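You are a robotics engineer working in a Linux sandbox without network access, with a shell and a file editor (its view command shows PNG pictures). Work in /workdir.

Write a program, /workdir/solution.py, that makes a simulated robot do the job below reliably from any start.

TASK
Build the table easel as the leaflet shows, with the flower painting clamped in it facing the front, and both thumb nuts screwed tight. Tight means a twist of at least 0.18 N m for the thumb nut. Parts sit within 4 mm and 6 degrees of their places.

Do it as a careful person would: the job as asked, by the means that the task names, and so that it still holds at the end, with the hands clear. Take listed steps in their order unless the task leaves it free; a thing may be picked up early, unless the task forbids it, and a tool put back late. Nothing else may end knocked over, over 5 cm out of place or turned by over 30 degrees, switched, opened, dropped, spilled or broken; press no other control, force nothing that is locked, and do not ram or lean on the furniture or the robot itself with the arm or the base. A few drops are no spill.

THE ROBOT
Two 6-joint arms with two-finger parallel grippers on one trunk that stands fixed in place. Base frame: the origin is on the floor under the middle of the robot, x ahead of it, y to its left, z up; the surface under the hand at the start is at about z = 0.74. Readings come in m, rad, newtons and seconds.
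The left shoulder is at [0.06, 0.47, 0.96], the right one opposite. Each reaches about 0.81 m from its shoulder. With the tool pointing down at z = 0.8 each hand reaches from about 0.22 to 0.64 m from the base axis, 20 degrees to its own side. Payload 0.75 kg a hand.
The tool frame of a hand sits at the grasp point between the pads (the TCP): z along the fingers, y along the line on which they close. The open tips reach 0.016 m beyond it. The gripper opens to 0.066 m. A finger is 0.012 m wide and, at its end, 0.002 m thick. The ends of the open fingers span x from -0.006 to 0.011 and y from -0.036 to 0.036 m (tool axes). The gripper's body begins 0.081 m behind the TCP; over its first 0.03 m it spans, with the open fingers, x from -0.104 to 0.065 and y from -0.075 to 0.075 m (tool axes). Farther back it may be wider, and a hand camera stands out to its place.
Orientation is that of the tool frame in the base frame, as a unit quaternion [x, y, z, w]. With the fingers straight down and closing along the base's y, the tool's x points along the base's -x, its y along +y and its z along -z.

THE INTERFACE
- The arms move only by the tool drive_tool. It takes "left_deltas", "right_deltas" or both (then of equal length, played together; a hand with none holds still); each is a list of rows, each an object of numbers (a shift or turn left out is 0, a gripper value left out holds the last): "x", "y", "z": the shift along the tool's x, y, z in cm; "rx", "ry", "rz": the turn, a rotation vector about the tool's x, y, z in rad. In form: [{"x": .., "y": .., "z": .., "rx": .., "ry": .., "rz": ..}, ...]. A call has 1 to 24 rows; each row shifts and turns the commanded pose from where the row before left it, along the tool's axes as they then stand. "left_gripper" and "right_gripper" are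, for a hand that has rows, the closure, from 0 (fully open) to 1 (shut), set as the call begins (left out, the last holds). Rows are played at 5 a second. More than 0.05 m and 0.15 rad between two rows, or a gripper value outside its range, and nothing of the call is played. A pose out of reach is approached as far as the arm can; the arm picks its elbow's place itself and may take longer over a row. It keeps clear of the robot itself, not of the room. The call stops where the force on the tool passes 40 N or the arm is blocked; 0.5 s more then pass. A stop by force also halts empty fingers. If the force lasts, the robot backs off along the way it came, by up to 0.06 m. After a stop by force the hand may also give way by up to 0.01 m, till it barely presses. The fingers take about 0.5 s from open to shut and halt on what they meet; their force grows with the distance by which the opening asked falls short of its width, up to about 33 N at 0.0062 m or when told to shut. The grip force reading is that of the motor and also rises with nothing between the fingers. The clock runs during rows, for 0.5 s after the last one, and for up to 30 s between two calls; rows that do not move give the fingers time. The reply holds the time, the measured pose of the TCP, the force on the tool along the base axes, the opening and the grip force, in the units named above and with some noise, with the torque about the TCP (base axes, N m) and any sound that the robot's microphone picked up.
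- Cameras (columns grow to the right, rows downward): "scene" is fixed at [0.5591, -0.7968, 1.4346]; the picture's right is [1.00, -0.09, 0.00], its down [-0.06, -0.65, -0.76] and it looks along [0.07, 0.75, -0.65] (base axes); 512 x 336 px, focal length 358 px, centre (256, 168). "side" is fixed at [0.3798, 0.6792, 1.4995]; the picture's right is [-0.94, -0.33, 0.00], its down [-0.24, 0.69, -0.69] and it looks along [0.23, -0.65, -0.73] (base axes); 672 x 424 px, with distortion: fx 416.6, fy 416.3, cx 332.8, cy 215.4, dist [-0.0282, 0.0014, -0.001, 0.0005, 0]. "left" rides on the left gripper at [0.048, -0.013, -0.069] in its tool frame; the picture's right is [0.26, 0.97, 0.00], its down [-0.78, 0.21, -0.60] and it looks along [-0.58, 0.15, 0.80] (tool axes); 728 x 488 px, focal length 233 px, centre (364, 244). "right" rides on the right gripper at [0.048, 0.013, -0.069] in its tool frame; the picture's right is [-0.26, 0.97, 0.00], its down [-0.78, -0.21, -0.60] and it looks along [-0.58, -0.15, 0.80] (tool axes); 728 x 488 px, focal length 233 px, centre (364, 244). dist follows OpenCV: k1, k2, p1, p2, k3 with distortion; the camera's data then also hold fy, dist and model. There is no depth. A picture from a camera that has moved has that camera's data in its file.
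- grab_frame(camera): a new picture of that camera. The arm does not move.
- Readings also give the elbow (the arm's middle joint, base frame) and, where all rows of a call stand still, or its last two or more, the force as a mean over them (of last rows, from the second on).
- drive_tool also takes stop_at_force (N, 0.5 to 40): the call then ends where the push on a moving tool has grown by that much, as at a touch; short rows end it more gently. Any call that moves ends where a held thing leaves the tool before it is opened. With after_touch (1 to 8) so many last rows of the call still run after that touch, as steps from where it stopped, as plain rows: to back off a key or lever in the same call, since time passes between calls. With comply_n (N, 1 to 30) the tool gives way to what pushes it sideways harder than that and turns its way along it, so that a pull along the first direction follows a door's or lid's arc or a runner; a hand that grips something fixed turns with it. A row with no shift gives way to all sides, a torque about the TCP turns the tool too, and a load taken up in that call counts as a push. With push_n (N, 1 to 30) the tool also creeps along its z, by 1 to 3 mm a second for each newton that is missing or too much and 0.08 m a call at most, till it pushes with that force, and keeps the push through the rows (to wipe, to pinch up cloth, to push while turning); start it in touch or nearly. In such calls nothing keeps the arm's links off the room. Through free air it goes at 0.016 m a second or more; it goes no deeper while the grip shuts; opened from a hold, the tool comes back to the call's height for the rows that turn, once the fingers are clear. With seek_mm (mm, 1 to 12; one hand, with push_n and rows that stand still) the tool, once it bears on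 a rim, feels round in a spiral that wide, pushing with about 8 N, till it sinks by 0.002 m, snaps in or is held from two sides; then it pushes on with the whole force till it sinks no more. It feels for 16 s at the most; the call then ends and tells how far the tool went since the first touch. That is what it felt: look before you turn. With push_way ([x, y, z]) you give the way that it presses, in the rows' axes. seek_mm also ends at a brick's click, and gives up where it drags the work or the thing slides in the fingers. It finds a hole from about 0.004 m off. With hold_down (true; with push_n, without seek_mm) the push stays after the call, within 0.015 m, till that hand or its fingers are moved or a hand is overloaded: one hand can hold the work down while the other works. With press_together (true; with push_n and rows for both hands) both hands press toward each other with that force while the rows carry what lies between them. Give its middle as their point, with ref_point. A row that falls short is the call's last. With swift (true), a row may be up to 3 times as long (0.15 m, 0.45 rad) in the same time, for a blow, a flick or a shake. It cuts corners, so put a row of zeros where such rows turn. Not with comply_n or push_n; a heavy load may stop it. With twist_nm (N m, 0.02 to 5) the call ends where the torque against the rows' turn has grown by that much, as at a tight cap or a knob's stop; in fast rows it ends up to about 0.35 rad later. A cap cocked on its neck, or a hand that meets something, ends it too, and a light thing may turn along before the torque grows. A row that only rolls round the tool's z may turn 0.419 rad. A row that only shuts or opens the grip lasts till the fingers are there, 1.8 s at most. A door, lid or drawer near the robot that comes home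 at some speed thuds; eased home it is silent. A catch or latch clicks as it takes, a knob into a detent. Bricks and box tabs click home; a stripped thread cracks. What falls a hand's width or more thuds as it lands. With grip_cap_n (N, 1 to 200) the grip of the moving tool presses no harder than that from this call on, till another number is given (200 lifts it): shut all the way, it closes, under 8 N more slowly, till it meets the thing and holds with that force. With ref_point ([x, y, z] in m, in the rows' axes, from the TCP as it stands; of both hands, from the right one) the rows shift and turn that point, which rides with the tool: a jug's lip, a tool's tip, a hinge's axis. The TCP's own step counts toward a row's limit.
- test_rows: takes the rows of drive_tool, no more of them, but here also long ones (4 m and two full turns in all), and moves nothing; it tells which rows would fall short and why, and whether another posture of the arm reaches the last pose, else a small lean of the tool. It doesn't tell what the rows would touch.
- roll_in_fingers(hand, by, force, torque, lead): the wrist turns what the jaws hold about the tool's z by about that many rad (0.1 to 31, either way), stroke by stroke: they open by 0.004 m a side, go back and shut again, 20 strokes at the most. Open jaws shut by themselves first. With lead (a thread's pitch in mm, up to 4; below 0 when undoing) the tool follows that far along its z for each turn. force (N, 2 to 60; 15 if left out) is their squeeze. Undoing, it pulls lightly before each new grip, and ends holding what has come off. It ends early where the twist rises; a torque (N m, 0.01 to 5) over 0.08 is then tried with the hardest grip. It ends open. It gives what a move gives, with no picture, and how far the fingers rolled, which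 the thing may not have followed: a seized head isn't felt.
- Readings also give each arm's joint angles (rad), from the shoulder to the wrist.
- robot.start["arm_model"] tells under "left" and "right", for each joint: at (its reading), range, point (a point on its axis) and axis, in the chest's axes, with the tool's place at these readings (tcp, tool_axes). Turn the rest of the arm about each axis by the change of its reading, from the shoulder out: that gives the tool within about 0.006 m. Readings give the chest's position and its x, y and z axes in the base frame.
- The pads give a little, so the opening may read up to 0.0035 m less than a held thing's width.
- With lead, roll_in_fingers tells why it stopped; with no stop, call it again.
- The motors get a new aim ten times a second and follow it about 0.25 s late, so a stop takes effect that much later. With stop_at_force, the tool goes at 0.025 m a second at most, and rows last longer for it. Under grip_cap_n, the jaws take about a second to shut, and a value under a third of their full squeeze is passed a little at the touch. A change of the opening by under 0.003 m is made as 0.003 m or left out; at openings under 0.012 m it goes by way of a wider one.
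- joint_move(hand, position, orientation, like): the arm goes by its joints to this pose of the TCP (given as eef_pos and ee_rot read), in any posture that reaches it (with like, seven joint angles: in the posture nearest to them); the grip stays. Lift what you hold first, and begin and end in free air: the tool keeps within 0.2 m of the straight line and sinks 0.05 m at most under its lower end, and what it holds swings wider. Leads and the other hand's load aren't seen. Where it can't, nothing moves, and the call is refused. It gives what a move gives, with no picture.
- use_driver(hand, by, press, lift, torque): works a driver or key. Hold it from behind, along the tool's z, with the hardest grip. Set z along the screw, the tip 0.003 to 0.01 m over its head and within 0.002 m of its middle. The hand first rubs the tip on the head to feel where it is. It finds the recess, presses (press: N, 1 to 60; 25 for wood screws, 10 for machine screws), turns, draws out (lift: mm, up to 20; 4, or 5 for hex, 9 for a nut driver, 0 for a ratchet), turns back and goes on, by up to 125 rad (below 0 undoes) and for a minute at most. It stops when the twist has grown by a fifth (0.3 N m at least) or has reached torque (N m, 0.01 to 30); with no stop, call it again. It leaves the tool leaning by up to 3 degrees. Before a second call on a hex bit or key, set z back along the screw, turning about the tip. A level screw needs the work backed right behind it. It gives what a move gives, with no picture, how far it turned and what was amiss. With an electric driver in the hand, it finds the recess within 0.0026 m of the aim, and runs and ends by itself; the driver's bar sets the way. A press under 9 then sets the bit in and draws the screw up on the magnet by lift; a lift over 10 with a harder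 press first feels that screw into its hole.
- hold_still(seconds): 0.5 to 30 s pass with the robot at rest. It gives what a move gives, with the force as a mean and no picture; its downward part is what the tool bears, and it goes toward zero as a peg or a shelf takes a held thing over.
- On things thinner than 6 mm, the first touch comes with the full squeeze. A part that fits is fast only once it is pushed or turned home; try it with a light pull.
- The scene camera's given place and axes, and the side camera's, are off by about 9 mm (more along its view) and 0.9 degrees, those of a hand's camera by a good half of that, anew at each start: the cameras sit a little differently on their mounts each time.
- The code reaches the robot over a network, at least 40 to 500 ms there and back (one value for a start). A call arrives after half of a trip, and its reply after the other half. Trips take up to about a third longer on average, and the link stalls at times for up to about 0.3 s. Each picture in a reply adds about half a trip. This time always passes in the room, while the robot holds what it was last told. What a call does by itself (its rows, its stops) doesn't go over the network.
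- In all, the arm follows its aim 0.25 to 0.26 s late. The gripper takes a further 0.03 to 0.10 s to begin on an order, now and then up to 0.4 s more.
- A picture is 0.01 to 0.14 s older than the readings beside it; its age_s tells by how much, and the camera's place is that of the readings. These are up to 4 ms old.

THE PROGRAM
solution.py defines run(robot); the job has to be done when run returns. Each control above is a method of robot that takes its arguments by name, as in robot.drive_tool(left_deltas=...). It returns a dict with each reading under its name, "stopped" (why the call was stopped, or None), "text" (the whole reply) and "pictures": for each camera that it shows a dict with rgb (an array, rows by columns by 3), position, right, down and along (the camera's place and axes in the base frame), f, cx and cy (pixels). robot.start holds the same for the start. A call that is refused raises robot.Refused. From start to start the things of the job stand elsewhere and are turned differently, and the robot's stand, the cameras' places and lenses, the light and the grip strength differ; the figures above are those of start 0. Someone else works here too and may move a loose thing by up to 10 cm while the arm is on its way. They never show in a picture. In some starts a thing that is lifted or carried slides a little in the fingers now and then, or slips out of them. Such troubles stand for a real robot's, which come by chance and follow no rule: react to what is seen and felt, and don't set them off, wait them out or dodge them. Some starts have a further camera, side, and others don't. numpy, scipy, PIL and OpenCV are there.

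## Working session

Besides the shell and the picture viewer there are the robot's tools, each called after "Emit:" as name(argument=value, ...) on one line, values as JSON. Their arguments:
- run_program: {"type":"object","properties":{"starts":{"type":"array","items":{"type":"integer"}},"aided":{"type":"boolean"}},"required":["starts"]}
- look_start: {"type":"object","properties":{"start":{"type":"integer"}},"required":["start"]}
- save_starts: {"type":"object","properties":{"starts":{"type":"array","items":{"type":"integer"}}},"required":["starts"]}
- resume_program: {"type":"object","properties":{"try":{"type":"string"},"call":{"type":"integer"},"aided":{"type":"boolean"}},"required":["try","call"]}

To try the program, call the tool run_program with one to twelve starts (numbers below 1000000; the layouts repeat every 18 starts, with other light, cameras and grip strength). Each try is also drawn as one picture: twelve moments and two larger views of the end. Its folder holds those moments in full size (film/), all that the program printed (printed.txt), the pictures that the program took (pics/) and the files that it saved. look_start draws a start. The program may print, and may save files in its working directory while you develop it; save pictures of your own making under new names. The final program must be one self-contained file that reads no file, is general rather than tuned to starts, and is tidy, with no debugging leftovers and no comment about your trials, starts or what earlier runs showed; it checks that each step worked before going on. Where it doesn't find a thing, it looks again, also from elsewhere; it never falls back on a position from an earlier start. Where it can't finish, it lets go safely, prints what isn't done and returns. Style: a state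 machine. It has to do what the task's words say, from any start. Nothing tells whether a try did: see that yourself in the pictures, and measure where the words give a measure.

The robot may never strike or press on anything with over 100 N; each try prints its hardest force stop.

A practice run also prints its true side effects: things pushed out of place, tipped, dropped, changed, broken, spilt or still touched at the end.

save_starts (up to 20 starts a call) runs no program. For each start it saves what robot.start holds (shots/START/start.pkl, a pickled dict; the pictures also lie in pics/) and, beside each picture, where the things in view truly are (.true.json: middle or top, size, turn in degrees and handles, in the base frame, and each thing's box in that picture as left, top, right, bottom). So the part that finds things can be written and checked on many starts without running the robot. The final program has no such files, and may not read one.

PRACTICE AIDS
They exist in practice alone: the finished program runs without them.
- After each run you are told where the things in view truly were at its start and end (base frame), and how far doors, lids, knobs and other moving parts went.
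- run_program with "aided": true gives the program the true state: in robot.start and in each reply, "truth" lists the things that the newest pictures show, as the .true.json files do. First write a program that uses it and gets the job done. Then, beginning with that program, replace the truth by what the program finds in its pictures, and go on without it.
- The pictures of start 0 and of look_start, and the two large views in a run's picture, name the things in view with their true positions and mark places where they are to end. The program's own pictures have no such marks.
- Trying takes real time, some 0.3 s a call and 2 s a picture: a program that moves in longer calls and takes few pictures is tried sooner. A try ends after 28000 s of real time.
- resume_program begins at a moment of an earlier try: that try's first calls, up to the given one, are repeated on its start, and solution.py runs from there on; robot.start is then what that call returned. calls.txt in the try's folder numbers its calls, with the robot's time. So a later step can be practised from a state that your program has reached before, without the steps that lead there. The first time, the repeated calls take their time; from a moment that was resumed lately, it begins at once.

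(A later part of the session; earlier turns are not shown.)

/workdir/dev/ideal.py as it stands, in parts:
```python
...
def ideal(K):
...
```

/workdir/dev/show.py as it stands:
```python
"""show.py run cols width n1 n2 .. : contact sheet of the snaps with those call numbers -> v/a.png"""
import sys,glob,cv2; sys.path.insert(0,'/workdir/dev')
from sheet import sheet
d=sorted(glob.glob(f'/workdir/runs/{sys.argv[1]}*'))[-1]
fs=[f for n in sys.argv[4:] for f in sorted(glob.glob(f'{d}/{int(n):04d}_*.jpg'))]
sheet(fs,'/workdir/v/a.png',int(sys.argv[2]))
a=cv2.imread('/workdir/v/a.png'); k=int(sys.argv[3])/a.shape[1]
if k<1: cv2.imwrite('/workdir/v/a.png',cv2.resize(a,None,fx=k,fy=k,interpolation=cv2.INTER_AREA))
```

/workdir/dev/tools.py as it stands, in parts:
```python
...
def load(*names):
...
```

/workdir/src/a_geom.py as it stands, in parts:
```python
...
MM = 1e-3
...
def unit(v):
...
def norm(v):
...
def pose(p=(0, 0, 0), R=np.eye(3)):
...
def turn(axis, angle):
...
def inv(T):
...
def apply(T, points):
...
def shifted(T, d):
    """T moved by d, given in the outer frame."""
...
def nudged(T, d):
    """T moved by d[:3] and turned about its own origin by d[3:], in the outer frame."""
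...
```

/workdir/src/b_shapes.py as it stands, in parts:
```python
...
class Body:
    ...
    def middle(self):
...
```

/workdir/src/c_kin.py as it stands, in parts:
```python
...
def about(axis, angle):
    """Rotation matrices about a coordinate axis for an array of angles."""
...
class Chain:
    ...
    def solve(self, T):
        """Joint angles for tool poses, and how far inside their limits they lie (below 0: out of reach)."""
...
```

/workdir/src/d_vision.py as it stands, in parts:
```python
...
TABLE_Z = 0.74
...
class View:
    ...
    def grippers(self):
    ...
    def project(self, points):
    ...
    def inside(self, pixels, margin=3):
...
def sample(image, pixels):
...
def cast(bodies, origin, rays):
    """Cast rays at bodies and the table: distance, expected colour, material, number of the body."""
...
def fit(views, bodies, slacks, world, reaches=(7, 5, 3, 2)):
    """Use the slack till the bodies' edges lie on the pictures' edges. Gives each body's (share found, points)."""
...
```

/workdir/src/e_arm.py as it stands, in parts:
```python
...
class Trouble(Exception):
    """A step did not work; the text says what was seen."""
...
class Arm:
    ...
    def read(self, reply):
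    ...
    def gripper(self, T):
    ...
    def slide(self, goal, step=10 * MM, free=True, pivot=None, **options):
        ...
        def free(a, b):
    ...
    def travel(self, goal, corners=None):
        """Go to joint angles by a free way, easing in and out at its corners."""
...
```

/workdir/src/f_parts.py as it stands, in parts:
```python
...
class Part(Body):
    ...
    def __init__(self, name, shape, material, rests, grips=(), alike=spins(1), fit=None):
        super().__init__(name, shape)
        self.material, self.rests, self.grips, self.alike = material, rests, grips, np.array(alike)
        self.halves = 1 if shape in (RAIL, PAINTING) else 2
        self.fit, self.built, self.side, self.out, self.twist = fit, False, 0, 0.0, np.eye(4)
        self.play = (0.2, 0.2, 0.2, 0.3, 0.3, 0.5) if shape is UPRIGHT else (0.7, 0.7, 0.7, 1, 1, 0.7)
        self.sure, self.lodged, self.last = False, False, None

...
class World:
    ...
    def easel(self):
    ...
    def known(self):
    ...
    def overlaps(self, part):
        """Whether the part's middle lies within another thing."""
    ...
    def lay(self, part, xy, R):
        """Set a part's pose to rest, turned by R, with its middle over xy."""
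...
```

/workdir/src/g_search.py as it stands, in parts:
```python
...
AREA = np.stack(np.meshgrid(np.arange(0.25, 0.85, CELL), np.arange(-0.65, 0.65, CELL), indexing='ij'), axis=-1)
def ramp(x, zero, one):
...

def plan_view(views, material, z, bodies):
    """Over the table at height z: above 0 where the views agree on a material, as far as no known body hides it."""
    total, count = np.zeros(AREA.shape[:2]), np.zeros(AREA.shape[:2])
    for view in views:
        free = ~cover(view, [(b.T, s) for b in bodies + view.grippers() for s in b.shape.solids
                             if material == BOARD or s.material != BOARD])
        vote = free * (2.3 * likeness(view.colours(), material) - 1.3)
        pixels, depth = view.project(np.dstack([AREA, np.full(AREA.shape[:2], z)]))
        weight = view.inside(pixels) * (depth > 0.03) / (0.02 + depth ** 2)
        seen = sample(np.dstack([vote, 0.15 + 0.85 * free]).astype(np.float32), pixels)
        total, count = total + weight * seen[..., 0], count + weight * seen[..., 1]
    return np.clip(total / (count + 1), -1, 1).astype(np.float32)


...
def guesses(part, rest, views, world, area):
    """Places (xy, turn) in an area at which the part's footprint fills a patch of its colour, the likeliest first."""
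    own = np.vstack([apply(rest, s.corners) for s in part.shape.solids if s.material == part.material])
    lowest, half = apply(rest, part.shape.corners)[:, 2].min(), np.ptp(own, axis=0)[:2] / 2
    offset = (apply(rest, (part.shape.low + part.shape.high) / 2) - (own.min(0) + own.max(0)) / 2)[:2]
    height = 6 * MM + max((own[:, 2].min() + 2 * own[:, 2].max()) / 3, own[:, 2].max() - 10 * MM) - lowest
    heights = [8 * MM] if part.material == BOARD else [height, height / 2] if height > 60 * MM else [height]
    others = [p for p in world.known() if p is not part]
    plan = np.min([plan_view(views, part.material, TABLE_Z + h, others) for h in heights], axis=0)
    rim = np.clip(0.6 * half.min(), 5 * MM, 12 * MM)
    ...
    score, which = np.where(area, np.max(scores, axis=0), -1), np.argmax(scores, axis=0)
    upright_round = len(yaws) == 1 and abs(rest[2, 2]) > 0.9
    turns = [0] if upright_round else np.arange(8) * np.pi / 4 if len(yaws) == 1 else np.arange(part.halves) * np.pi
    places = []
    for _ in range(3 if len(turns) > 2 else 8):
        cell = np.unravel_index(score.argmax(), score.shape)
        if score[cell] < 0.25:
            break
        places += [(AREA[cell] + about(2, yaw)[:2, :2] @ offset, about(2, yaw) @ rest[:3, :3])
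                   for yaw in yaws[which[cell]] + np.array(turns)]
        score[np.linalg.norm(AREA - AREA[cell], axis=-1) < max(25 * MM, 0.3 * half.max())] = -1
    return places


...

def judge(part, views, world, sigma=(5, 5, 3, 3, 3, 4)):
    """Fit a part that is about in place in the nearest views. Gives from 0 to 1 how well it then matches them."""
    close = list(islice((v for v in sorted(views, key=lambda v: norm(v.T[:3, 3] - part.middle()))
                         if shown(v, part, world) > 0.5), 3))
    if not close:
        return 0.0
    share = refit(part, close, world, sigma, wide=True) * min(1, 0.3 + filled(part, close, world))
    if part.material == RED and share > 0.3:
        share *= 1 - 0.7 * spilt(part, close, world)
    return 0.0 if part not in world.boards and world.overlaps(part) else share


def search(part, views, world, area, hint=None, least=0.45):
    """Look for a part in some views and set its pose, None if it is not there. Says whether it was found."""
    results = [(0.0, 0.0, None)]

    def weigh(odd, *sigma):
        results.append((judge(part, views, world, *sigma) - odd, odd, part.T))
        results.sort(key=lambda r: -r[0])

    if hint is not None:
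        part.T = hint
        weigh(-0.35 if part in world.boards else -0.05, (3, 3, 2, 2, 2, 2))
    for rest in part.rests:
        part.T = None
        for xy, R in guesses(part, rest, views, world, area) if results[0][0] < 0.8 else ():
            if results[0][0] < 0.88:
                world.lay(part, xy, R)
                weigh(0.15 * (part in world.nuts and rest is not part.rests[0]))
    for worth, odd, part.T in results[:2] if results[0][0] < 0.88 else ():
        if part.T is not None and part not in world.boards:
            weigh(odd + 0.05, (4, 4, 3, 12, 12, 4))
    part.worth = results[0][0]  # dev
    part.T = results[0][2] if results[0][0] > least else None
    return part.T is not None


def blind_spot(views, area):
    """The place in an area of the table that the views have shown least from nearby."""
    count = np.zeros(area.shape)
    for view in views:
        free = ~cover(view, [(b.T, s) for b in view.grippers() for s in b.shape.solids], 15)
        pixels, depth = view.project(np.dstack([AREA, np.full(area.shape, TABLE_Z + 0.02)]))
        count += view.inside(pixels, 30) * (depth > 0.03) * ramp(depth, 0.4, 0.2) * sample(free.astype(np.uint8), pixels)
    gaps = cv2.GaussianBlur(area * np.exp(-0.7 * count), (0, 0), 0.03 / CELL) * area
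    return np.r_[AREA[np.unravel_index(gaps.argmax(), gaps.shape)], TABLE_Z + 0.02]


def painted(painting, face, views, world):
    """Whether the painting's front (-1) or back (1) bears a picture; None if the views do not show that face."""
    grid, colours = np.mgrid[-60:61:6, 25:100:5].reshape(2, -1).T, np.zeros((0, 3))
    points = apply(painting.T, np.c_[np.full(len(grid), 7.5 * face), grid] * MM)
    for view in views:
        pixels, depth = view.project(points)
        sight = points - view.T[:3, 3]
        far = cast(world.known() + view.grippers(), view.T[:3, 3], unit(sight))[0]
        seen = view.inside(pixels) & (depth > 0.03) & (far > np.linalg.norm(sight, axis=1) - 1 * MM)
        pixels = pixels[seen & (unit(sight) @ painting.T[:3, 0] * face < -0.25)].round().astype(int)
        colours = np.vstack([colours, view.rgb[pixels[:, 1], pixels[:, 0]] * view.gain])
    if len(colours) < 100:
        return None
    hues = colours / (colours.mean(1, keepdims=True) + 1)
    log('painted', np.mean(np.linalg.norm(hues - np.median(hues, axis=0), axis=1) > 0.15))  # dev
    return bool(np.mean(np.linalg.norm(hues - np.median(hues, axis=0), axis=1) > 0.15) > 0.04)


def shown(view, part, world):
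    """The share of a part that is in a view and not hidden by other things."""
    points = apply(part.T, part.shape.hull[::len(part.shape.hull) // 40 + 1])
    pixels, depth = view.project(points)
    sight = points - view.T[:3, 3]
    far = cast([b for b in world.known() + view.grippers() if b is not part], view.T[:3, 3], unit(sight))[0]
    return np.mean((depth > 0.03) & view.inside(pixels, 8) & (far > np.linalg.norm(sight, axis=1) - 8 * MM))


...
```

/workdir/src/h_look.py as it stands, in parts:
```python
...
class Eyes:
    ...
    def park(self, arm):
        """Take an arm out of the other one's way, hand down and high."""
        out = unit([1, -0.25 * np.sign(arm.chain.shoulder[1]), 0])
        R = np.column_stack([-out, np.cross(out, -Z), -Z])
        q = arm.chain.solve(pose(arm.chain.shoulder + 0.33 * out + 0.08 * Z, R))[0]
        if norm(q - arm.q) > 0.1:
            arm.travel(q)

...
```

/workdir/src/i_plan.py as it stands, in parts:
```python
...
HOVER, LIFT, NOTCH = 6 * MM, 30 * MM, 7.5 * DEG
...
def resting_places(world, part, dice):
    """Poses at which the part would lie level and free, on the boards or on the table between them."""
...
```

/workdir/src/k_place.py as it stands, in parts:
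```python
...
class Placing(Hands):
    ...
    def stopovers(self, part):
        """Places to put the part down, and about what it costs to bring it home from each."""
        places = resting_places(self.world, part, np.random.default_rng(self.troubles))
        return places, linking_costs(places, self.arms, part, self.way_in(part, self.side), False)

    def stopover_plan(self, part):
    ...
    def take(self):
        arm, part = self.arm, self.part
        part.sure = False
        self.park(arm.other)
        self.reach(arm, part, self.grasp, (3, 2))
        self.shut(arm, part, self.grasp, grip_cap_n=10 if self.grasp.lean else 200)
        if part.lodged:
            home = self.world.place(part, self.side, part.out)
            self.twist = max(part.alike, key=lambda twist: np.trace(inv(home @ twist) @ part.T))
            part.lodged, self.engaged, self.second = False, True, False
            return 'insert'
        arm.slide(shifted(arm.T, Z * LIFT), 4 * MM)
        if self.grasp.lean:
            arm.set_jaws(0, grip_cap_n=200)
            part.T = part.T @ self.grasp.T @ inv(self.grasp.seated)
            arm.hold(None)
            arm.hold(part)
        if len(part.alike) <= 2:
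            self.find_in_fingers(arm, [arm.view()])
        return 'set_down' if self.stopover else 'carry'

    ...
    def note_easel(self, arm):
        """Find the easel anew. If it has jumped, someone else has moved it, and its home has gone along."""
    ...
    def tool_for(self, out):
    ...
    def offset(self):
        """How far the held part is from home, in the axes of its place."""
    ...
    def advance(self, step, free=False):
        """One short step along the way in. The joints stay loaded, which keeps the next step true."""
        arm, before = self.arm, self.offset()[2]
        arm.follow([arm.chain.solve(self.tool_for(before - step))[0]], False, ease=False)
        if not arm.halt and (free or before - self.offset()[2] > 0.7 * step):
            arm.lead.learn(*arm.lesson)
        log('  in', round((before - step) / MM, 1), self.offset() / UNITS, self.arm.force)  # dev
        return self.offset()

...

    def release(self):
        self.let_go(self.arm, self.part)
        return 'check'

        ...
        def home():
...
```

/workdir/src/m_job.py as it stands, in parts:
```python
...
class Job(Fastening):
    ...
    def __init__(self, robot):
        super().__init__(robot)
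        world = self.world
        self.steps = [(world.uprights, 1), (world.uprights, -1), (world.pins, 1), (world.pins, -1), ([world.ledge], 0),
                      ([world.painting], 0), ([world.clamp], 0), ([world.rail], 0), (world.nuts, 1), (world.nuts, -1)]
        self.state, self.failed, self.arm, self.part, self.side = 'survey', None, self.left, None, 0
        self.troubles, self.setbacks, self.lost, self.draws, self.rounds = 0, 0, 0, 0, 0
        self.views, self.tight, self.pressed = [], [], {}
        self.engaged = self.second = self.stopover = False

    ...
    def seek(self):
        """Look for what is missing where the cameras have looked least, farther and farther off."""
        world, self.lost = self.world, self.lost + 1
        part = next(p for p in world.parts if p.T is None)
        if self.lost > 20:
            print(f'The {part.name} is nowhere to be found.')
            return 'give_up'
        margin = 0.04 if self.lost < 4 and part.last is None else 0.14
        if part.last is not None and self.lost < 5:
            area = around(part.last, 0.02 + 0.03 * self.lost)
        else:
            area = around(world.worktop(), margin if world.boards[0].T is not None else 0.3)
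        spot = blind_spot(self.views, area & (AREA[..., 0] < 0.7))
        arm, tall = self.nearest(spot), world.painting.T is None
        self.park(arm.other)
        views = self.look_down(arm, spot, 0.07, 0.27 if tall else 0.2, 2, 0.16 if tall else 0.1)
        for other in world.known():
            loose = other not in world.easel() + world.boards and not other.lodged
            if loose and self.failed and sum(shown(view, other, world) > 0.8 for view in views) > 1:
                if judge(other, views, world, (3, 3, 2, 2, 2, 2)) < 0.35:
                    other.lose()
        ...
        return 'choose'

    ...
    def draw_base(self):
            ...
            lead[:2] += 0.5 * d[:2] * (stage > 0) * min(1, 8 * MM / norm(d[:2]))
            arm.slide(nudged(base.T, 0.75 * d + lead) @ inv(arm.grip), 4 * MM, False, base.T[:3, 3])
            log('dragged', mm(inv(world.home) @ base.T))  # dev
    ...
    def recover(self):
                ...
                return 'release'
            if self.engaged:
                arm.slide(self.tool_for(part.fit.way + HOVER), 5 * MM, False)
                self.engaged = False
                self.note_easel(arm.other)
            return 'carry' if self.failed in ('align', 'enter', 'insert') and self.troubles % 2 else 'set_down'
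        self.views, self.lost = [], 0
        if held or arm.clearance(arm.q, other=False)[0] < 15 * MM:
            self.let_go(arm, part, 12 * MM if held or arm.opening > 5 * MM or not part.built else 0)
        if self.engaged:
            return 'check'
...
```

View /workdir/v/a.png

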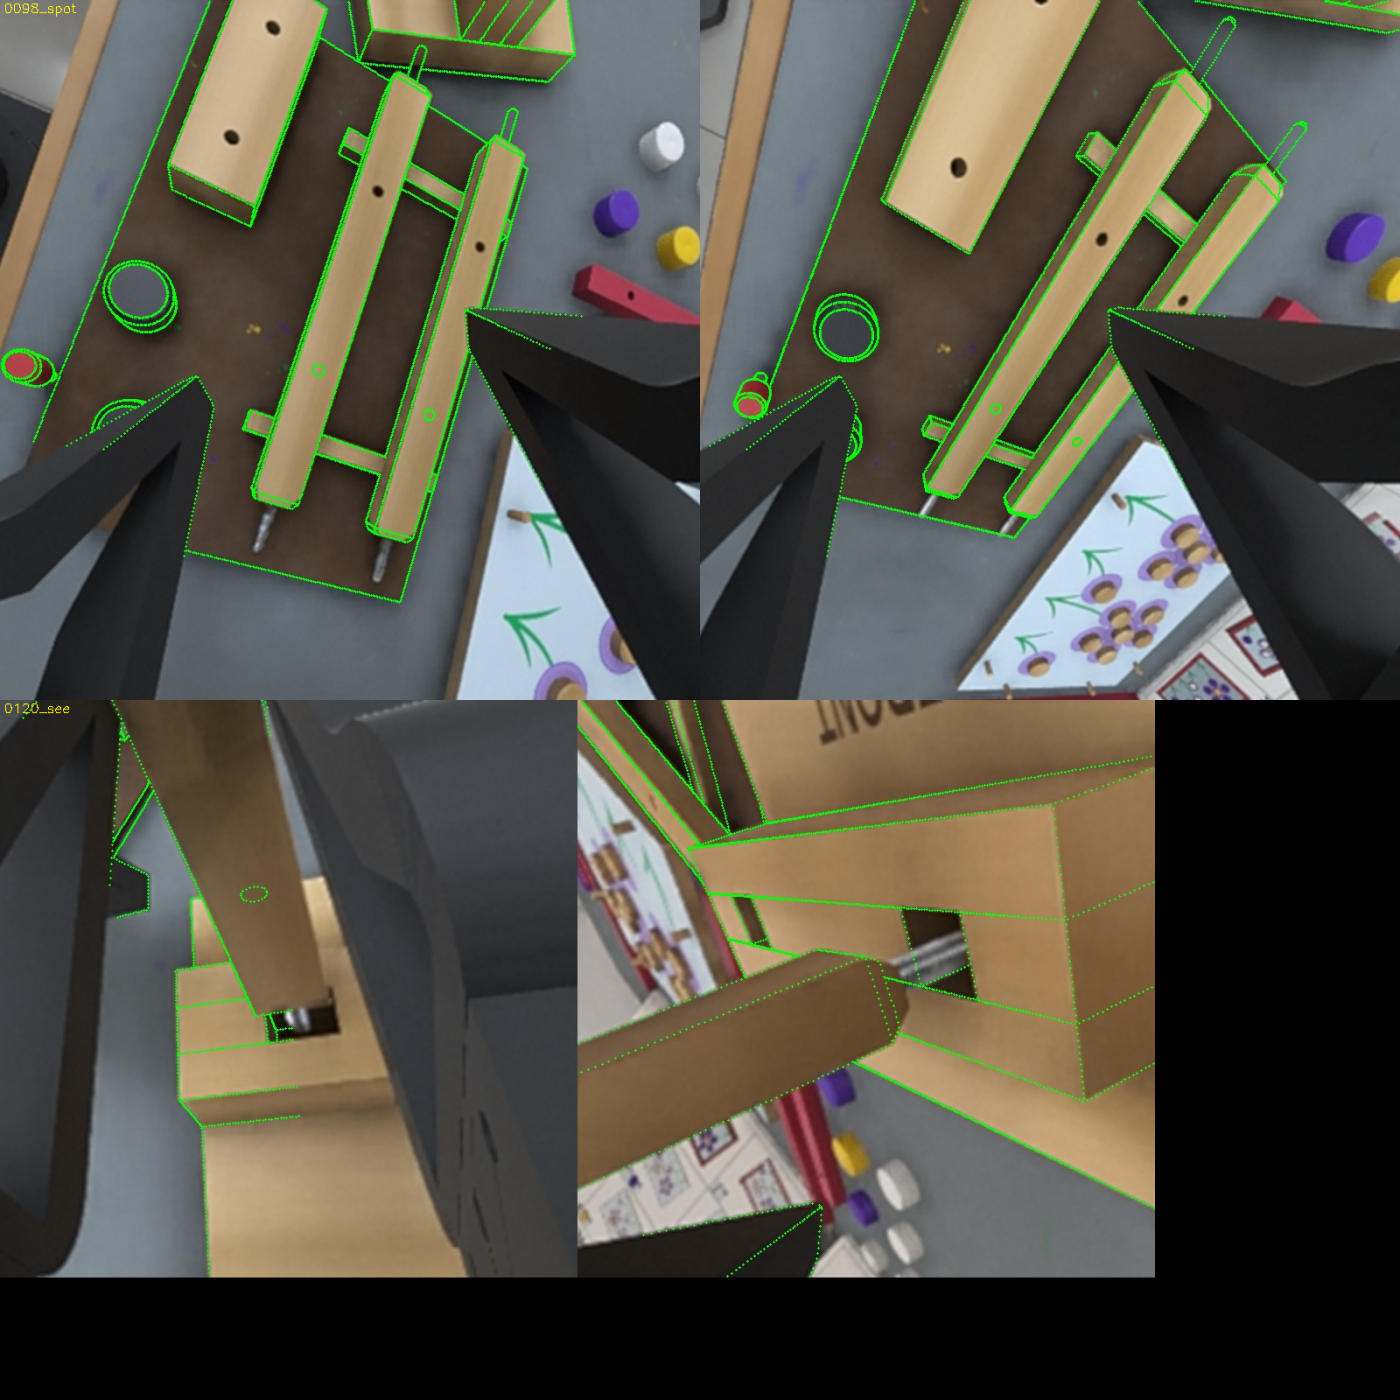

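```bash
cd /workdir && cat dev/s9.py dev/ideal.py dev/build.sh; ls runs/037_start1 | cut -d@ -f1 | tr '\n' ' '; python - <<'E'
import json,glob
f=sorted(glob.glob('/workdir/shots/2/pics/*scene*.true.json'))[0]
for t in json.load(open(f))['things']: print({k:v for k,v in t.items() if k not in('box',)})
E
```

```text
exec(open('/workdir/dev/off.py').read()); exec(open('/workdir/dev/ideal.py').read())
def compare(W,K):
    T=truth_of(K); out=[]; off=W.base.middle()-[t for t in T if t['name']=='easel base'][0]['centre']
    for p in W.parts:
        c=[t for t in T if t['name']==NAMES[p.name]]
        if p.T is None: out.append(p.name[:3]+':LOST'); continue
        if not c: out.append(p.name[:3]+':? %.2f'%p.worth); continue
        t=min(c,key=lambda t:norm(t['centre']+off-p.middle())); d=norm(t['centre']+off-p.middle())/MM
        tilt=np.degrees(np.arccos(p.T[2,2])); yaw=0
        if len(p.alike)<3 and p not in W.uprights: yaw=np.degrees(wrap((heading(p.T[:3,0])-(t['yaw']+90)*DEG)*len(p.alike)))/len(p.alike)
        bad=d>(27 if p in W.uprights else 7) or abs(yaw)>3 or abs(tilt-t['tilt'])>7
        out.append('%s:%.0f'%(p.name[:3],100*p.worth)+(' [d%.0f y%.0f t%.0f/%d]'%(d,yaw,tilt,t['tilt']) if bad else ''))
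    return ' '.join(out)
if __name__=='__main__':
  for K in map(int,sys.argv[1:]):
    job=load_cp(f'037_start{K}','seen'); refresh(job); W=job.world; t=time.process_time()
    W.base.worth=1
    W.home=W.base.T; job.account(job.seen,0.04)
    print(K,compare(W,K),'%.0fs'%(time.process_time()-t),flush=True)
"""A world made from the truth of a layout (for offline planning studies)."""
NAMES={'upright':'easel upright','stop pin':'stop pin','ledge':'easel ledge','painting':'flower painting','clamp':'canvas clamp','head rail':'head rail','thumb nut':'thumb nut','base':'easel base','upright board':'upright board','rail board':'rail board'}
class Still:
    def __init__(s,K): s.start=pickle.load(open(f'/workdir/shots/{K}/start.pkl','rb'))
def ideal(K):
    E=Eyes(Still(K)); W=E.world; T=truth_of(K); used=[]
    for p in W.parts:
        c=[t for t in T if t['name']==NAMES[p.name] and t not in used]
        if not c:
            t=[t for t in T if t['name']=='flower painting'][0]; R=about(2,(t['yaw']+90)*DEG)
            W.lay(p,(t['centre']-R@[0.105,0,0])[:2],R); continue
        t=c[0]; used.append(t); R=about(2,(t['yaw']+90)*DEG)
        if p in W.uprights: R=about(2,(t['yaw']+90)*DEG)@about(1,np.pi/2)
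        if p in W.pins and t['tilt']>45: R=about(2,t['yaw']*DEG)@about(1,np.pi/2)
        p.T=pose(R=R); p.T=shifted(p.T,t['centre']-p.middle())
    for a in E.arms:
        out=unit([1,-0.25*np.sign(a.chain.shoulder[1]),0]); a.reading=a.chain.solve(pose(a.chain.shoulder+0.33*out+0.08*Z,np.column_stack([-out,np.cross(out,-Z),-Z])))[0]
    return E
#!/bin/bash
# build.sh            -> final (lines ending in "# dev" removed)
# build.sh dev/main.py -> with harness
cd /workdir
if [ $# -gt 0 ]; then cat src/*.py dev/harness.py dev/draw.py "$@" > solution.py; else cat src/*.py | grep -v '# dev$' > solution.py; fi
python -m py_compile solution.py && wc -l solution.py
calls.txt cp_0059_seen film film.png log.txt pics printed.txt replies.pkl solution.py {'name': 'easel upright', 'centre': [0.551, -0.224, 0.763], 'size': [0.022, 0.014, 0.255], 'yaw': 176.0, 'tilt': 90, 'foot_top_z': [0.756, 0.77]}
{'name': 'stop pin', 'centre': [0.433, -0.296, 0.757], 'size': [0.013, 0.013, 0.034], 'yaw': -103.0, 'tilt': 0, 'foot_top_z': [0.74, 0.774]}
{'name': 'easel upright', 'centre': [0.615, -0.228, 0.763], 'size': [0.022, 0.014, 0.255], 'yaw': 176.0, 'tilt': 90, 'foot_top_z': [0.756, 0.77]}
{'name': 'stop pin', 'centre': [0.44, -0.35, 0.765], 'size': [0.013, 0.013, 0.034], 'yaw': 61.0, 'tilt': 0, 'foot_top_z': [0.748, 0.782]}
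{'name': 'easel ledge', 'centre': [0.487, 0.348, 0.761], 'size': [0.21, 0.051, 0.026], 'yaw': -94.0, 'tilt': 0, 'foot_top_z': [0.748, 0.774]}
{'name': 'flower painting', 'centre': [0.682, 0.336, 0.808], 'size': [0.17, 0.015, 0.12], 'yaw': -94.0, 'tilt': 0, 'foot_top_z': [0.748, 0.868]}
{'name': 'canvas clamp', 'centre': [0.568, 0.343, 0.757], 'size': [0.166, 0.051, 0.018], 'yaw': -94.0, 'tilt': 0, 'foot_top_z': [0.748, 0.766]}
{'name': 'head rail', 'centre': [0.634, 0.339, 0.755], 'size': [0.166, 0.022, 0.014], 'yaw': -94.0, 'tilt': 0, 'foot_top_z': [0.748, 0.762]}
{'name': 'thumb nut', 'centre': [0.463, -0.251, 0.756], 'size': [0.029, 0.029, 0.017], 'yaw': -36.0, 'tilt': 0, 'foot_top_z': [0.748, 0.765]}
{'name': 'thumb nut', 'centre': [0.475, -0.312, 0.756], 'size': [0.029, 0.029, 0.017], 'yaw': 86.0, 'tilt': 0, 'foot_top_z': [0.748, 0.765]}
{'name': 'rail board', 'centre': [0.578, 0.342, 0.754], 'size': [0.23, 0.244, 0.028], 'yaw': -94.0, 'tilt': 0, 'foot_top_z': [0.74, 0.768]}
{'name': 'upright board', 'centre': [0.543, -0.223, 0.754], 'size': [0.28, 0.2, 0.028], 'yaw': -94.0, 'tilt': 0, 'foot_top_z': [0.74, 0.768]}
{'name': 'easel base', 'centre': [0.594, 0.045, 0.765], 'size': [0.2, 0.14, 0.051], 'yaw': -90.0, 'tilt': 0, 'foot_top_z': [0.74, 0.791]}
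```

```bash
cd /workdir && python - <<'E'
import re
p='src/g_search.py'; s=open(p).read()
s=s.replace('''        places += [(AREA[cell] + about(2, yaw)[:2, :2] @ offset, about(2, yaw) @ rest[:3, :3])
                   for yaw in yaws[which[cell]] + np.array(turns)]
''','''        places.append([(AREA[cell] + about(2, yaw)[:2, :2] @ offset, about(2, yaw) @ rest[:3, :3])
                       for yaw in yaws[which[cell]] + np.array(turns)])
''')
s=s.replace('''"""Places (xy, turn) in an area at which the part's footprint fills a patch of its colour, the likeliest first."""''','''"""Groups of poses (xy, turn) in which the part's footprint fills a patch of its colour, the likeliest first."""''')
s=s.replace('''def judge(part, views''','''def bored(upright, height, views, world):
    """How much darker the upright's faces are so many mm above its foot than just beside that, from 0 to 1."""
    values = []
    for view in views:
        face = 7.1 * np.sign(apply(inv(upright.T), view.T[:3, 3])[0])
        points = apply(upright.T, np.array([(face, 0, height + z) for z in (-11, 11, *range(-4, 5))]) * MM)
        if visible(view, points, world.known()).all():
            light = sample(view.image, view.project(points)[0][None])[0, :, 0]
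            values.append(1 - light[2:].min() / (light[:2].min() + 1))
    return max(values, default=0.0)


def judge(part, views''')
s=s.replace('''    return 0.0 if part not in world.boards and world.overlaps(part) else share
''','''    if part in world.uprights:
        share *= 0.5 + 0.5 * ramp(bored(part, 67, close, world) - bored(part, 232 - 67, close, world), -0.3, 0.3)
    return 0.0 if part not in world.boards and world.overlaps(part) else share
''')
s=s.replace('''        for xy, R in guesses(part, rest, views, world, area) if results[0][0] < 0.8 else ():
            if results[0][0] < 0.88:
                world.lay(part, xy, R)
''','''        for group in guesses(part, rest, views, world, area) if results[0][0] < 0.8 else ():
            for xy, R in group if results[0][0] < 0.88 else ():
                world.lay(part, xy, R)
''')
s=s.replace('''        pixels, depth = view.project(points)
        sight = points - view.T[:3, 3]
        far = cast(world.known() + view.grippers(), view.T[:3, 3], unit(sight))[0]
        seen = view.inside(pixels) & (depth > 0.03) & (far > np.linalg.norm(sight, axis=1) - 1 * MM)
        pixels = pixels[seen & (unit(sight) @ painting.T[:3, 0] * face < -0.25)].round().astype(int)
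''','''        facing = unit(points - view.T[:3, 3]) @ painting.T[:3, 0] * face < -0.25
        pixels = view.project(points[facing & visible(view, points, world.known())])[0].round().astype(int)
''')
s=s.replace('''    points = apply(part.T, part.shape.hull[::len(part.shape.hull) // 40 + 1])
    pixels, depth = view.project(points)
    sight = points - view.T[:3, 3]
    far = cast([b for b in world.known() + view.grippers() if b is not part], view.T[:3, 3], unit(sight))[0]
    return np.mean((depth > 0.03) & view.inside(pixels, 8) & (far > np.linalg.norm(sight, axis=1) - 8 * MM))
''','''    points = apply(part.T, part.shape.hull[::len(part.shape.hull) // 40 + 1])
    return np.mean(visible(view, points, [b for b in world.known() if b is not part], 8 * MM))
''')
s=s.replace('''def plan_view(views''','''def visible(view, points, bodies, slack=1 * MM):
    """Which points are in a view with no body or gripper in front of them."""
    pixels, depth = view.project(points)
    sight = points - view.T[:3, 3]
    far = cast(bodies + view.grippers(), view.T[:3, 3], unit(sight))[0]
    return (depth > 0.03) & view.inside(pixels, 8) & (far > np.linalg.norm(sight, axis=1) - slack)


def plan_view(views''')
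open(p,'w').write(s)
p='dev/s9.py'; s=open(p).read()
s=s.replace("bad=d>(27 if p in W.uprights else 7)","bad=d>7")
s=s.replace("    print(K,compare","""    fl=[]
    for p in W.uprights+[W.ledge,W.clamp]:
        if p.T is not None:
            T=p.T; c=pose((p.shape.low+p.shape.high)/2) if p not in W.uprights else pose(Z*0.116)
            a=judge(p,job.seen,W,(3,3,2,2,2,2)); p.T=T@c@(turn(X,np.pi) if p in W.uprights else turn(Z,np.pi))@inv(c); b=judge(p,job.seen,W); p.T=T; fl.append('%.2f/%.2f'%(a,b))
    print(K,*fl)
    print(K,compare""")
open(p,'w').write(s)
E
(python dev/s9.py 1 3 4 5 6 > v/s9a.txt 2>&1 &  python dev/s9.py 8 11 13 16 > v/s9b.txt 2>&1; wait); cat v/s9a.txt v/s9b.txt
```

```text
[59] painted 0.22
1 0.97/0.47 0.98/0.47 0.95/0.57 0.98/0.76
1 bas:100 pai:96 upr:79 led:96 cla:98 upr:97 upr:98 hea:99 rai:? 1.32 sto:79 sto:67 thu:95 thu:74 38s
[62] painted 0.22
3 0.96/0.46 0.98/0.47 0.99/0.58 0.99/0.76
3 bas:100 pai:96 upr:80 led:98 cla:99 upr:96 upr:98 hea:99 rai:? 1.32 sto:79 sto:78 thu:97 thu:69 37s
[62] painted 0.19
4 0.96/0.45 0.98/0.45 0.91/0.51 0.96/0.71
4 bas:100 pai:78 upr:74 led:91 cla:95 upr:96 upr:99 hea:98 rai:129 sto:78 sto:77 thu:80 thu:72 41s
[61] painted 0.19
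5 0.98/0.47 0.98/0.47 0.97/0.50 0.99/0.82
5 bas:100 pai:95 upr:75 led:96 cla:99 upr:98 upr:98 hea:96 rai:132 sto:73 sto:67 thu:94 thu:70 39s
[62] painted 0.19
6 0.98/0.46 0.98/0.47 0.93/0.51 0.96/0.72
6 bas:100 pai:95 upr:73 led:92 cla:96 upr:98 upr:98 hea:99 rai:131 sto:66 sto:LOST thu:87 thu:84 29s
[61] painted 0.2
8 0.95/0.46 0.99/0.46 0.82/0.35 0.99/0.74
8 bas:100 pai:95 upr:74 led:82 cla:99 upr:95 upr:99 hea:99 rai:130 sto:62 [d15 y0 t179/0] sto:60 thu:86 thu:80 38s
[59] painted 0.24
11 0.97/0.46 0.99/0.47 0.99/0.52 0.98/0.73
11 bas:100 pai:97 upr:69 led:98 cla:98 upr:97 upr:99 hea:99 rai:131 sto:75 sto:LOST thu:83 thu:67 [d2 y0 t4/28] 34s
[62] painted 0.23
13 0.96/0.45 0.98/0.47 0.98/0.39 0.97/0.74
13 bas:100 pai:93 upr:75 led:98 cla:98 upr:96 upr:98 hea:99 rai:131 sto:72 sto:LOST thu:80 thu:70 32s
[62] painted 0.23
16 0.98/0.47 0.99/0.47 0.94/0.55 0.95/0.71
16 bas:100 pai:94 upr:81 led:94 cla:94 upr:98 upr:99 hea:99 rai:130 sto:85 sto:79 thu:95 thu:67 37s
```

```bash
cd /workdir && for k in 2 4 7; do grep "drag\|easel \|seek\|found" runs/038_start$k/log.txt | cut -c1-150 | sed 's/  */ /g'; done
```

```text
[62] found ba93 pa91 up74 le97 cl98 up93 up94 he98 ra130 st78 st68 th95 th88
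[62] drag left [ 0. 90.5 47.6 95.8 95.8 -47.3] [-40.4 1.9 0. 0. 0. 22. ]
[80] dragged [-23. 8.1 0.1 -0.2 -0.4 17.6]
[81] dragged [-30.6 10.3 0.3 -0.5 -0.5 22.3]
[82] dragged [-33.8 10.8 0.4 -0.5 -0.4 24. ]
[83] dragged [-34.8 10.7 0.9 -0.7 -0.5 24.6]
[84] dragged [-37.9 7.5 0.9 -0.8 -0.5 24.9]
[85] dragged [-39.9 2.3 0.9 -0.8 -0.4 24.6]
[86] dragged [-40.4 1.1 0.4 -0.7 -0.3 24.7]
[92] easel 0.94 [556.6 50.4 739.8 -0. -0.1 24.8] [ 0.5 1.9 -0.8 0.7 0.1 0.1]
[62] found ba82 pa80 up72 le92 cl95 up91 up90 he99 ra127 st81 st76 th79 th77
[62] drag left [ 0. 40.2 48.4 100.8 100.8 -41.8] [-30.3 5.6 0. 0. 0. 20. ]
[71] dragged [-19.3 5.8 0.1 -0.5 -0.2 15.2]
[72] dragged [-27.8 9.6 -0.1 -0.5 -0.2 19.4]
[73] dragged [-28.7 9.5 0.1 -0.6 -0.3 20.3]
[74] dragged [-29.4 9.8 0.3 -0.7 -0.6 21. ]
[75] dragged [-28.9 8.7 0.1 -0.9 -0.6 21.2]
[76] dragged [-28.5 6.9 0.5 -0.8 -0.6 21.5]
[77] dragged [-29.6 6.1 0.5 -1. -0.7 21.5]
[83] easel 0.94 [523.1 50.4 739.6 -0.1 -0.1 20.7] [ 0.4 1.4 -0.8 1. 0.3 -0.5]
[58] found ba91 pa96 up70 le93 cl98 up89 up94 he99 ra132 st80 st0 th96 th77
[58] == seek0 t=174
[62] seek stop pin [ 305. -205. 760.] ba91 pa96 up70 le93 cl98 up89 up94 he99 ra132 st80 st0 th96 th77
[63] == seek0 t=210
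[68] seek stop pin [320. 342.5 760. ] ba91 pa96 up70 le93 cl98 up89 up94 he99 ra132 st80 st0 th96 th77
[69] == seek0 t=229
[74] seek stop pin [ 460. -370. 760.] ba91 pa96 up70 le93 cl98 up89 up94 he99 ra132 st80 st0 th96 th77
[75] == seek0 t=251
[81] seek stop pin [597.5 512.5 760. ] ba91 pa96 up70 le93 cl98 up89 up94 he99 ra132 st80 st0 th96 th77
[82] == seek0 t=273
[87] seek stop pin [ 250. -445. 760.] ba91 pa96 up70 le93 cl98 up89 up94 he99 ra132 st80 st0 th96 th77
[88] == seek0 t=296
[94] seek stop pin [250. 532.5 760. ] ba91 pa96 up70 le93 cl98 up89 up94 he99 ra132 st80 st0 th96 th77
[95] == seek0 t=321
[101] seek stop pin [672.5 407.5 760. ] ba91 pa96 up70 le93 cl98 up89 up94 he99 ra132 st80 st0 th96 th77
[102] == seek0 t=346
[108] seek stop pin [250. 337.5 760. ] ba91 pa96 up70 le93 cl98 up89 up94 he99 ra132 st80 st0 th96 th77
[109] == seek0 t=373
[115] seek stop pin [ 670. -102.5 760. ] ba91 pa96 up70 le93 cl98 up89 up94 he99 ra132 st80 st61 th96 th77
[116] drag left [ 0. -31.2 48.9 105.7 105.7 -35.9] [-5.4 13.9 0. 0. 0. 22. ]
[129] dragged [-7.3 5.2 -1.1 -0.3 -0.4 15.2]
[130] dragged [-7.7 12. -1.1 -0.1 -0.4 19.7]
[131] dragged [-7.5 13.3 -1.1 -0.2 -0.5 20.6]
[137] easel 0.83 [492.1 57.3 739.8 -0.1 -0. 18.8] [ 1.1 -0.2 0.9 0.2 0.5 -1.5]
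```

```bash
cd /workdir && python dev/show.py 038_start7 1 1300 115
```

```text
(no output)
```

View /workdir/v/a.png

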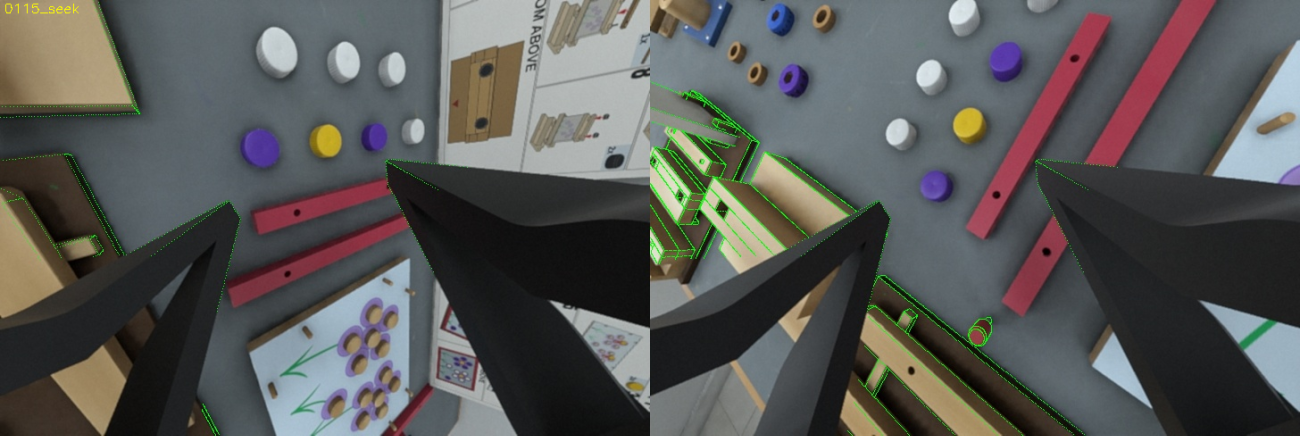

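```bash
cd /workdir && python - <<'E'
p='src/g_search.py'; s=open(p).read()
s=s.replace('''    part.worth = results[0][0]  # dev
''','''    part.worth = results[0][0]  # dev
    part.hunches = [T[:3, 3] for worth, _, T in results if worth > 0.25]
''')
s=s.replace('''def blind_spot(views, area):
    """The place in an area of the table that the views have shown least from nearby."""
    count = np.zeros(area.shape)''','''def blind_spot(views, area, likely):
    """The place in an area of the table, near a likely point, that the views have shown least from nearby."""
    count = np.linalg.norm(AREA - likely[:2], axis=-1) / 0.1''')
s=s.replace('''        count += view.inside(pixels, 30) * (depth > 0.03) * ramp(depth, 0.4, 0.2) * sample(free.astype(np.uint8), pixels)
''','''        good = ramp(depth, 0.35, 0.2) * ramp(unit(view.T[:3, 3] - ground)[..., 2], 0.5, 0.85) * (depth > 0.03)
        count += good * view.inside(pixels, 30) * sample(free.astype(np.uint8), pixels)
''')
s=s.replace('''        pixels, depth = view.project(np.dstack([AREA, np.full(area.shape, TABLE_Z + 0.02)]))
        good''','''        pixels, depth = view.project(ground)
        good''')
s=s.replace('''    count = np.linalg.norm(AREA - likely[:2], axis=-1) / 0.1''','''    ground = np.dstack([AREA, np.full(area.shape, TABLE_Z + 0.02)])
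    count = np.linalg.norm(AREA - likely[:2], axis=-1) / 0.15''')
s=s.replace('''    return np.r_[AREA[np.unravel_index(gaps.argmax(), gaps.shape)], TABLE_Z + 0.02]''','''    return ground[np.unravel_index(gaps.argmax(), gaps.shape)]''')
s=s.replace("np.exp(-0.7 * count)","np.exp(-count)")
open(p,'w').write(s)

p='src/f_parts.py'; s=open(p).read()
s=s.replace("self.sure, self.lodged, self.last = False, False, None","self.sure, self.lodged, self.last, self.origin, self.hunches = False, False, None, None, []")
open(p,'w').write(s)

p='src/m_job.py'; s=open(p).read()
s=s.replace('''        spot = blind_spot(self.views, area & (AREA[..., 0] < 0.7))
''','''        twins = [p.middle() for p in world.known() if p.name == part.name and not p.built]
        likely = [part.last] * (part.last is not None) + twins + [world.home[:3, 3]]
        spots = [p for p in part.hunches if all(norm((p - done)[:2]) > 0.04 for done in self.sought)]
        table = (AREA[..., 0] > world.home[0, 3] - 0.18) & (AREA[..., 0] < 0.7)
        spot = spots[0] if spots and self.lost % 3 else blind_spot(self.views, area & table, likely[0])
        self.sought.append(spot)
''')
s=s.replace("self.views, self.tight, self.pressed = [], [], {}","self.views, self.sought, self.tight, self.pressed = [], [], [], {}")
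s=s.replace("        self.views, self.lost = [], 0\n","        self.views, self.sought, self.lost = [], [], 0\n")
s=s.replace("arm.slide(nudged(base.T, 0.75 * d + lead)","arm.slide(nudged(base.T, np.repeat([0.8, 0.6], 3) * d + lead)")
s=s.replace('''            if self.engaged:
                arm.slide(self.tool_for(part.fit.way + HOVER), 5 * MM, False)
                self.engaged = False
                self.note_easel(arm.other)
            return 'carry' if self.failed in ('align', 'enter', 'insert') and self.troubles % 2 else 'set_down'
''','''            if self.engaged:
                self.withdraw()
            if self.failed in ('align', 'enter', 'insert') and self.troubles % 2:
                arm.travel(arm.chain.solve(shifted(arm.T, 0.06 * Z))[0])
                self.park(arm)
                self.note_easel(arm.other)
                return 'carry'
            return 'set_down'
''').replace('''                arm.travel(arm.chain.solve(shifted(arm.T, 0.06 * Z))[0])
''','')
open(p,'w').write(s)

p='src/k_place.py'; s=open(p).read()
s=s.replace('''        places = resting_places(self.world, part, np.random.default_rng(self.troubles))
''','''        places = resting_places(self.world, part, np.random.default_rng(self.troubles))
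        places = np.vstack([places, [part.origin]]) if part is self.arm.held else places
''')
s=s.replace('''        arm.slide(shifted(arm.T, Z * LIFT), 4 * MM)
''','''        part.origin = part.T
        arm.slide(shifted(arm.T, Z * LIFT), 4 * MM)
''')
s=s.replace('''    def release(self):
''','''    def withdraw(self):
        """Draw the held part back out along its way in."""
        clear = self.part.fit.way + HOVER
        for _ in range(40):
            if self.offset()[2] > clear:
                self.engaged = False
                return
            self.advance(-6 * MM)
        raise Trouble(f'the {self.part.name} does not come back out')

    def release(self):
''')
s=s.replace("before - self.offset()[2] > 0.7 * step):","(before - self.offset()[2]) / step > 0.7):")
open(p,'w').write(s)
E
cat > dev/s16.py <<'E'
exec(open('/workdir/dev/off.py').read()); exec(open('/workdir/dev/ideal.py').read())
for K in (2,7,11,12):
    E=ideal(K); W=E.world
    for yaw in (0.25,0.6,0.9,1.3):
        o=[]
        for a in E.arms:
            sg=np.sign(a.chain.shoulder[1]); out=unit([1,-0.25*sg,0]); f=unit([1,-yaw*sg,0])
            T=pose(a.chain.shoulder+0.33*out+0.08*Z,np.column_stack([-f,np.cross(f,-Z),-Z]))
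            v=copy(a.lens); v.T=T@a.mount; v.riders=a.gripper(inv(a.mount))[:2]
            o.append(round(shown(v,W.base,W),2))
        print(K,yaw,o)
E
python dev/s16.py
```

```text
2 0.25 [np.float64(0.0), np.float64(0.0)]
2 0.6 [np.float64(0.47), np.float64(0.03)]
2 0.9 [np.float64(0.89), np.float64(0.5)]
2 1.3 [np.float64(1.0), np.float64(0.97)]
7 0.25 [np.float64(0.13), np.float64(0.05)]
7 0.6 [np.float64(0.08), np.float64(0.0)]
7 0.9 [np.float64(0.45), np.float64(0.08)]
7 1.3 [np.float64(0.82), np.float64(0.58)]
11 0.25 [np.float64(0.0), np.float64(0.03)]
11 0.6 [np.float64(0.0), np.float64(0.18)]
11 0.9 [np.float64(0.34), np.float64(0.63)]
11 1.3 [np.float64(0.89), np.float64(1.0)]
12 0.25 [np.float64(0.05), np.float64(0.0)]
12 0.6 [np.float64(0.45), np.float64(0.0)]
12 0.9 [np.float64(0.82), np.float64(0.08)]
12 1.3 [np.float64(1.0), np.float64(0.76)]
```

```bash
cd /workdir && python - <<'E'
p='src/h_look.py'; s=open(p).read()
s=s.replace('''        """Take an arm out of the other one's way, hand down and high."""
        out = unit([1, -0.25 * np.sign(arm.chain.shoulder[1]), 0])
        R = np.column_stack([-out, np.cross(out, -Z), -Z])
''','''        """Take an arm out of the other one's way, hand down and high, with its camera toward the easel."""
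        out, sight = (unit([1, -k * np.sign(arm.chain.shoulder[1]), 0]) for k in (0.25, 1.6))
        R = np.column_stack([-sight, np.cross(sight, -Z), -Z])
''')
open(p,'w').write(s)
E
echo "4" > dev/stop.txt; dev/build.sh dev/main.py
```

```text
2428 solution.py
```

Emit:
run_program(starts=[2,4,7], aided=true)

```text
start 2: the program ran to its end; ended at 3062 s after 1414 calls; force stops 0; side effects: none; picture: runs/039_start2/film.png
truly, at the start (base frame, m): easel upright middle [0.551, -0.224, 0.763], turned 176.0 degrees; stop pin middle [0.433, -0.296, 0.757], turned -103.0 degrees; easel upright middle [0.615, -0.228, 0.763], turned 176.0 degrees; stop pin middle [0.44, -0.35, 0.765], turned 61.0 degrees; easel ledge middle [0.487, 0.348, 0.761], turned -94.0 degrees; flower painting middle [0.682, 0.336, 0.808], turned -94.0 degrees; canvas clamp middle [0.568, 0.343, 0.757], turned -94.0 degrees; head rail middle [0.634, 0.339, 0.755], turned -94.0 degrees; thumb nut middle [0.463, -0.251, 0.756], turned -36.0 degrees; thumb nut middle [0.475, -0.312, 0.756], turned 86.0 degrees; rail board middle [0.578, 0.342, 0.754], turned -94.0 degrees; upright board middle [0.543, -0.223, 0.754], turned -94.0 degrees; easel base middle [0.594, 0.045, 0.765], turned -90.0 degrees
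truly, at the end (base frame, m): easel upright middle [0.537, 0.104, 0.875], turned -65.0 degrees; stop pin middle [0.581, -0.007, 0.815], turned 123.0 degrees; easel upright middle [0.587, -0.005, 0.875], turned -66.0 degrees; stop pin middle [0.53, 0.101, 0.815], turned 115.0 degrees; easel ledge middle [0.555, 0.046, 0.834], turned -65.0 degrees; flower painting middle [0.547, 0.045, 0.895], turned -65.0 degrees; canvas clamp middle [0.555, 0.046, 0.958], turned -65.0 degrees; head rail middle [0.561, 0.049, 0.987], turned -66.0 degrees; thumb nut middle [0.586, -0.005, 1.002], turned 1.0 degrees; thumb nut middle [0.536, 0.104, 1.002], turned -4.0 degrees; rail board middle [0.58, 0.343, 0.754], turned -92.0 degrees; upright board middle [0.543, -0.223, 0.754], turned -94.0 degrees
press_pin: the stop pin does not go home
press_pin: the stop pin does not go home
The easel is built and both thumb nuts are tight.

start 4: the program ran to its end; ended at 2626 s after 1283 calls; force stops 0; side effects: none; picture: runs/039_start4/film.png
truly, at the start (base frame, m): easel upright middle [0.507, -0.223, 0.763], turned -177.0 degrees; stop pin middle [0.397, -0.106, 0.765], turned 139.0 degrees; easel upright middle [0.571, -0.22, 0.763], turned -177.0 degrees; stop pin middle [0.466, -0.168, 0.765], turned 30.0 degrees; easel ledge middle [0.412, 0.295, 0.761], turned -93.0 degrees; flower painting middle [0.608, 0.284, 0.808], turned -93.0 degrees; canvas clamp middle [0.493, 0.291, 0.757], turned -93.0 degrees; head rail middle [0.559, 0.287, 0.755], turned -93.0 degrees; thumb nut middle [0.419, -0.237, 0.756], turned -135.0 degrees; thumb nut middle [0.409, -0.378, 0.754], turned 119.0 degrees; upright board middle [0.499, -0.223, 0.754], turned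 -87.0 degrees; easel base middle [0.544, 0.045, 0.765], turned -90.0 degrees; rail board middle [0.503, 0.29, 0.754], turned -93.0 degrees
truly, at the end (base frame, m): easel upright middle [0.494, 0.101, 0.875], turned -66.0 degrees; stop pin middle [0.537, -0.011, 0.815], turned 98.0 degrees; easel upright middle [0.543, -0.008, 0.875], turned -67.0 degrees; stop pin middle [0.488, 0.099, 0.815], turned -71.0 degrees; easel ledge middle [0.512, 0.043, 0.834], turned -66.0 degrees; flower painting middle [0.502, 0.04, 0.895], turned -66.0 degrees; canvas clamp middle [0.511, 0.043, 0.958], turned -66.0 degrees; head rail middle [0.519, 0.046, 0.987], turned -67.0 degrees; thumb nut middle [0.542, -0.008, 1.002], turned -91.0 degrees; thumb nut middle [0.494, 0.101, 1.002], turned -126.0 degrees; rail board middle [0.502, 0.29, 0.754], turned -93.0 degrees; upright board middle [0.499, -0.223, 0.754], turned -87.0 degrees; cork ring middle [0.709, 0.355, 0.744], turned 90.0 degrees
The easel is built and both thumb nuts are tight.

start 7: the program ran to its end; ended at 2118 s after 1041 calls; force stops 0; side effects: none; picture: runs/039_start7/film.png
truly, at the start (base frame, m): easel upright middle [0.437, -0.217, 0.763], turned -179.0 degrees; stop pin middle [0.34, -0.133, 0.767], turned 177.0 degrees; easel upright middle [0.501, -0.216, 0.763], turned -179.0 degrees; stop pin middle [0.556, -0.184, 0.757], turned 32.0 degrees; easel ledge middle [0.349, 0.332, 0.761], turned -91.0 degrees; flower painting middle [0.545, 0.328, 0.808], turned -91.0 degrees; canvas clamp middle [0.43, 0.331, 0.757], turned -91.0 degrees; head rail middle [0.496, 0.329, 0.755], turned -91.0 degrees; thumb nut middle [0.382, -0.23, 0.756], turned 49.0 degrees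; thumb nut middle [0.381, -0.357, 0.756], turned -18.0 degrees; upright board middle [0.429, -0.217, 0.754], turned -89.0 degrees; easel base middle [0.494, 0.045, 0.765], turned -90.0 degrees; rail board middle [0.44, 0.33, 0.754], turned -91.0 degrees; violet bottle cap middle [0.631, -0.084, 0.746], turned -21.0 degrees; white bottle cap middle [0.659, -0.019, 0.746], turned 77.0 degrees
truly, at the end (base frame, m): easel upright middle [0.484, 0.111, 0.876], turned -73.0 degrees; stop pin middle [0.515, -0.005, 0.815], turned -88.0 degrees; easel upright middle [0.52, -0.004, 0.876], turned -73.0 degrees; stop pin middle [0.479, 0.109, 0.815], turned 108.0 degrees; easel ledge middle [0.495, 0.051, 0.834], turned -73.0 degrees; flower painting middle [0.486, 0.046, 0.895], turned -73.0 degrees; canvas clamp middle [0.494, 0.051, 0.958], turned -73.0 degrees; head rail middle [0.501, 0.053, 0.987], turned -73.0 degrees; thumb nut middle [0.382, -0.23, 0.756], turned 49.0 degrees; thumb nut middle [0.483, 0.11, 1.002], turned -154.0 degrees; upright board middle [0.429, -0.217, 0.754], turned -89.0 degrees; violet bottle cap middle [0.631, -0.084, 0.746], turned -21.0 degrees; rail board middle [0.44, 0.33, 0.754], turned -91.0 degrees; easel base middle [0.499, 0.052, 0.765], turned -73.0 degrees; short frame bar middle [0.709, -0.142, 0.747], turned -1.0 degrees; peg picture board middle [0.694, -0.415, 0.754], turned -90.0 degrees
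press_pin: the right arm finds no free way
press_pin: the right arm finds no free way
take: the thumb nut is no longer where it was
take: the thumb nut is no longer where it was
take: the thumb nut is no longer where it was
```

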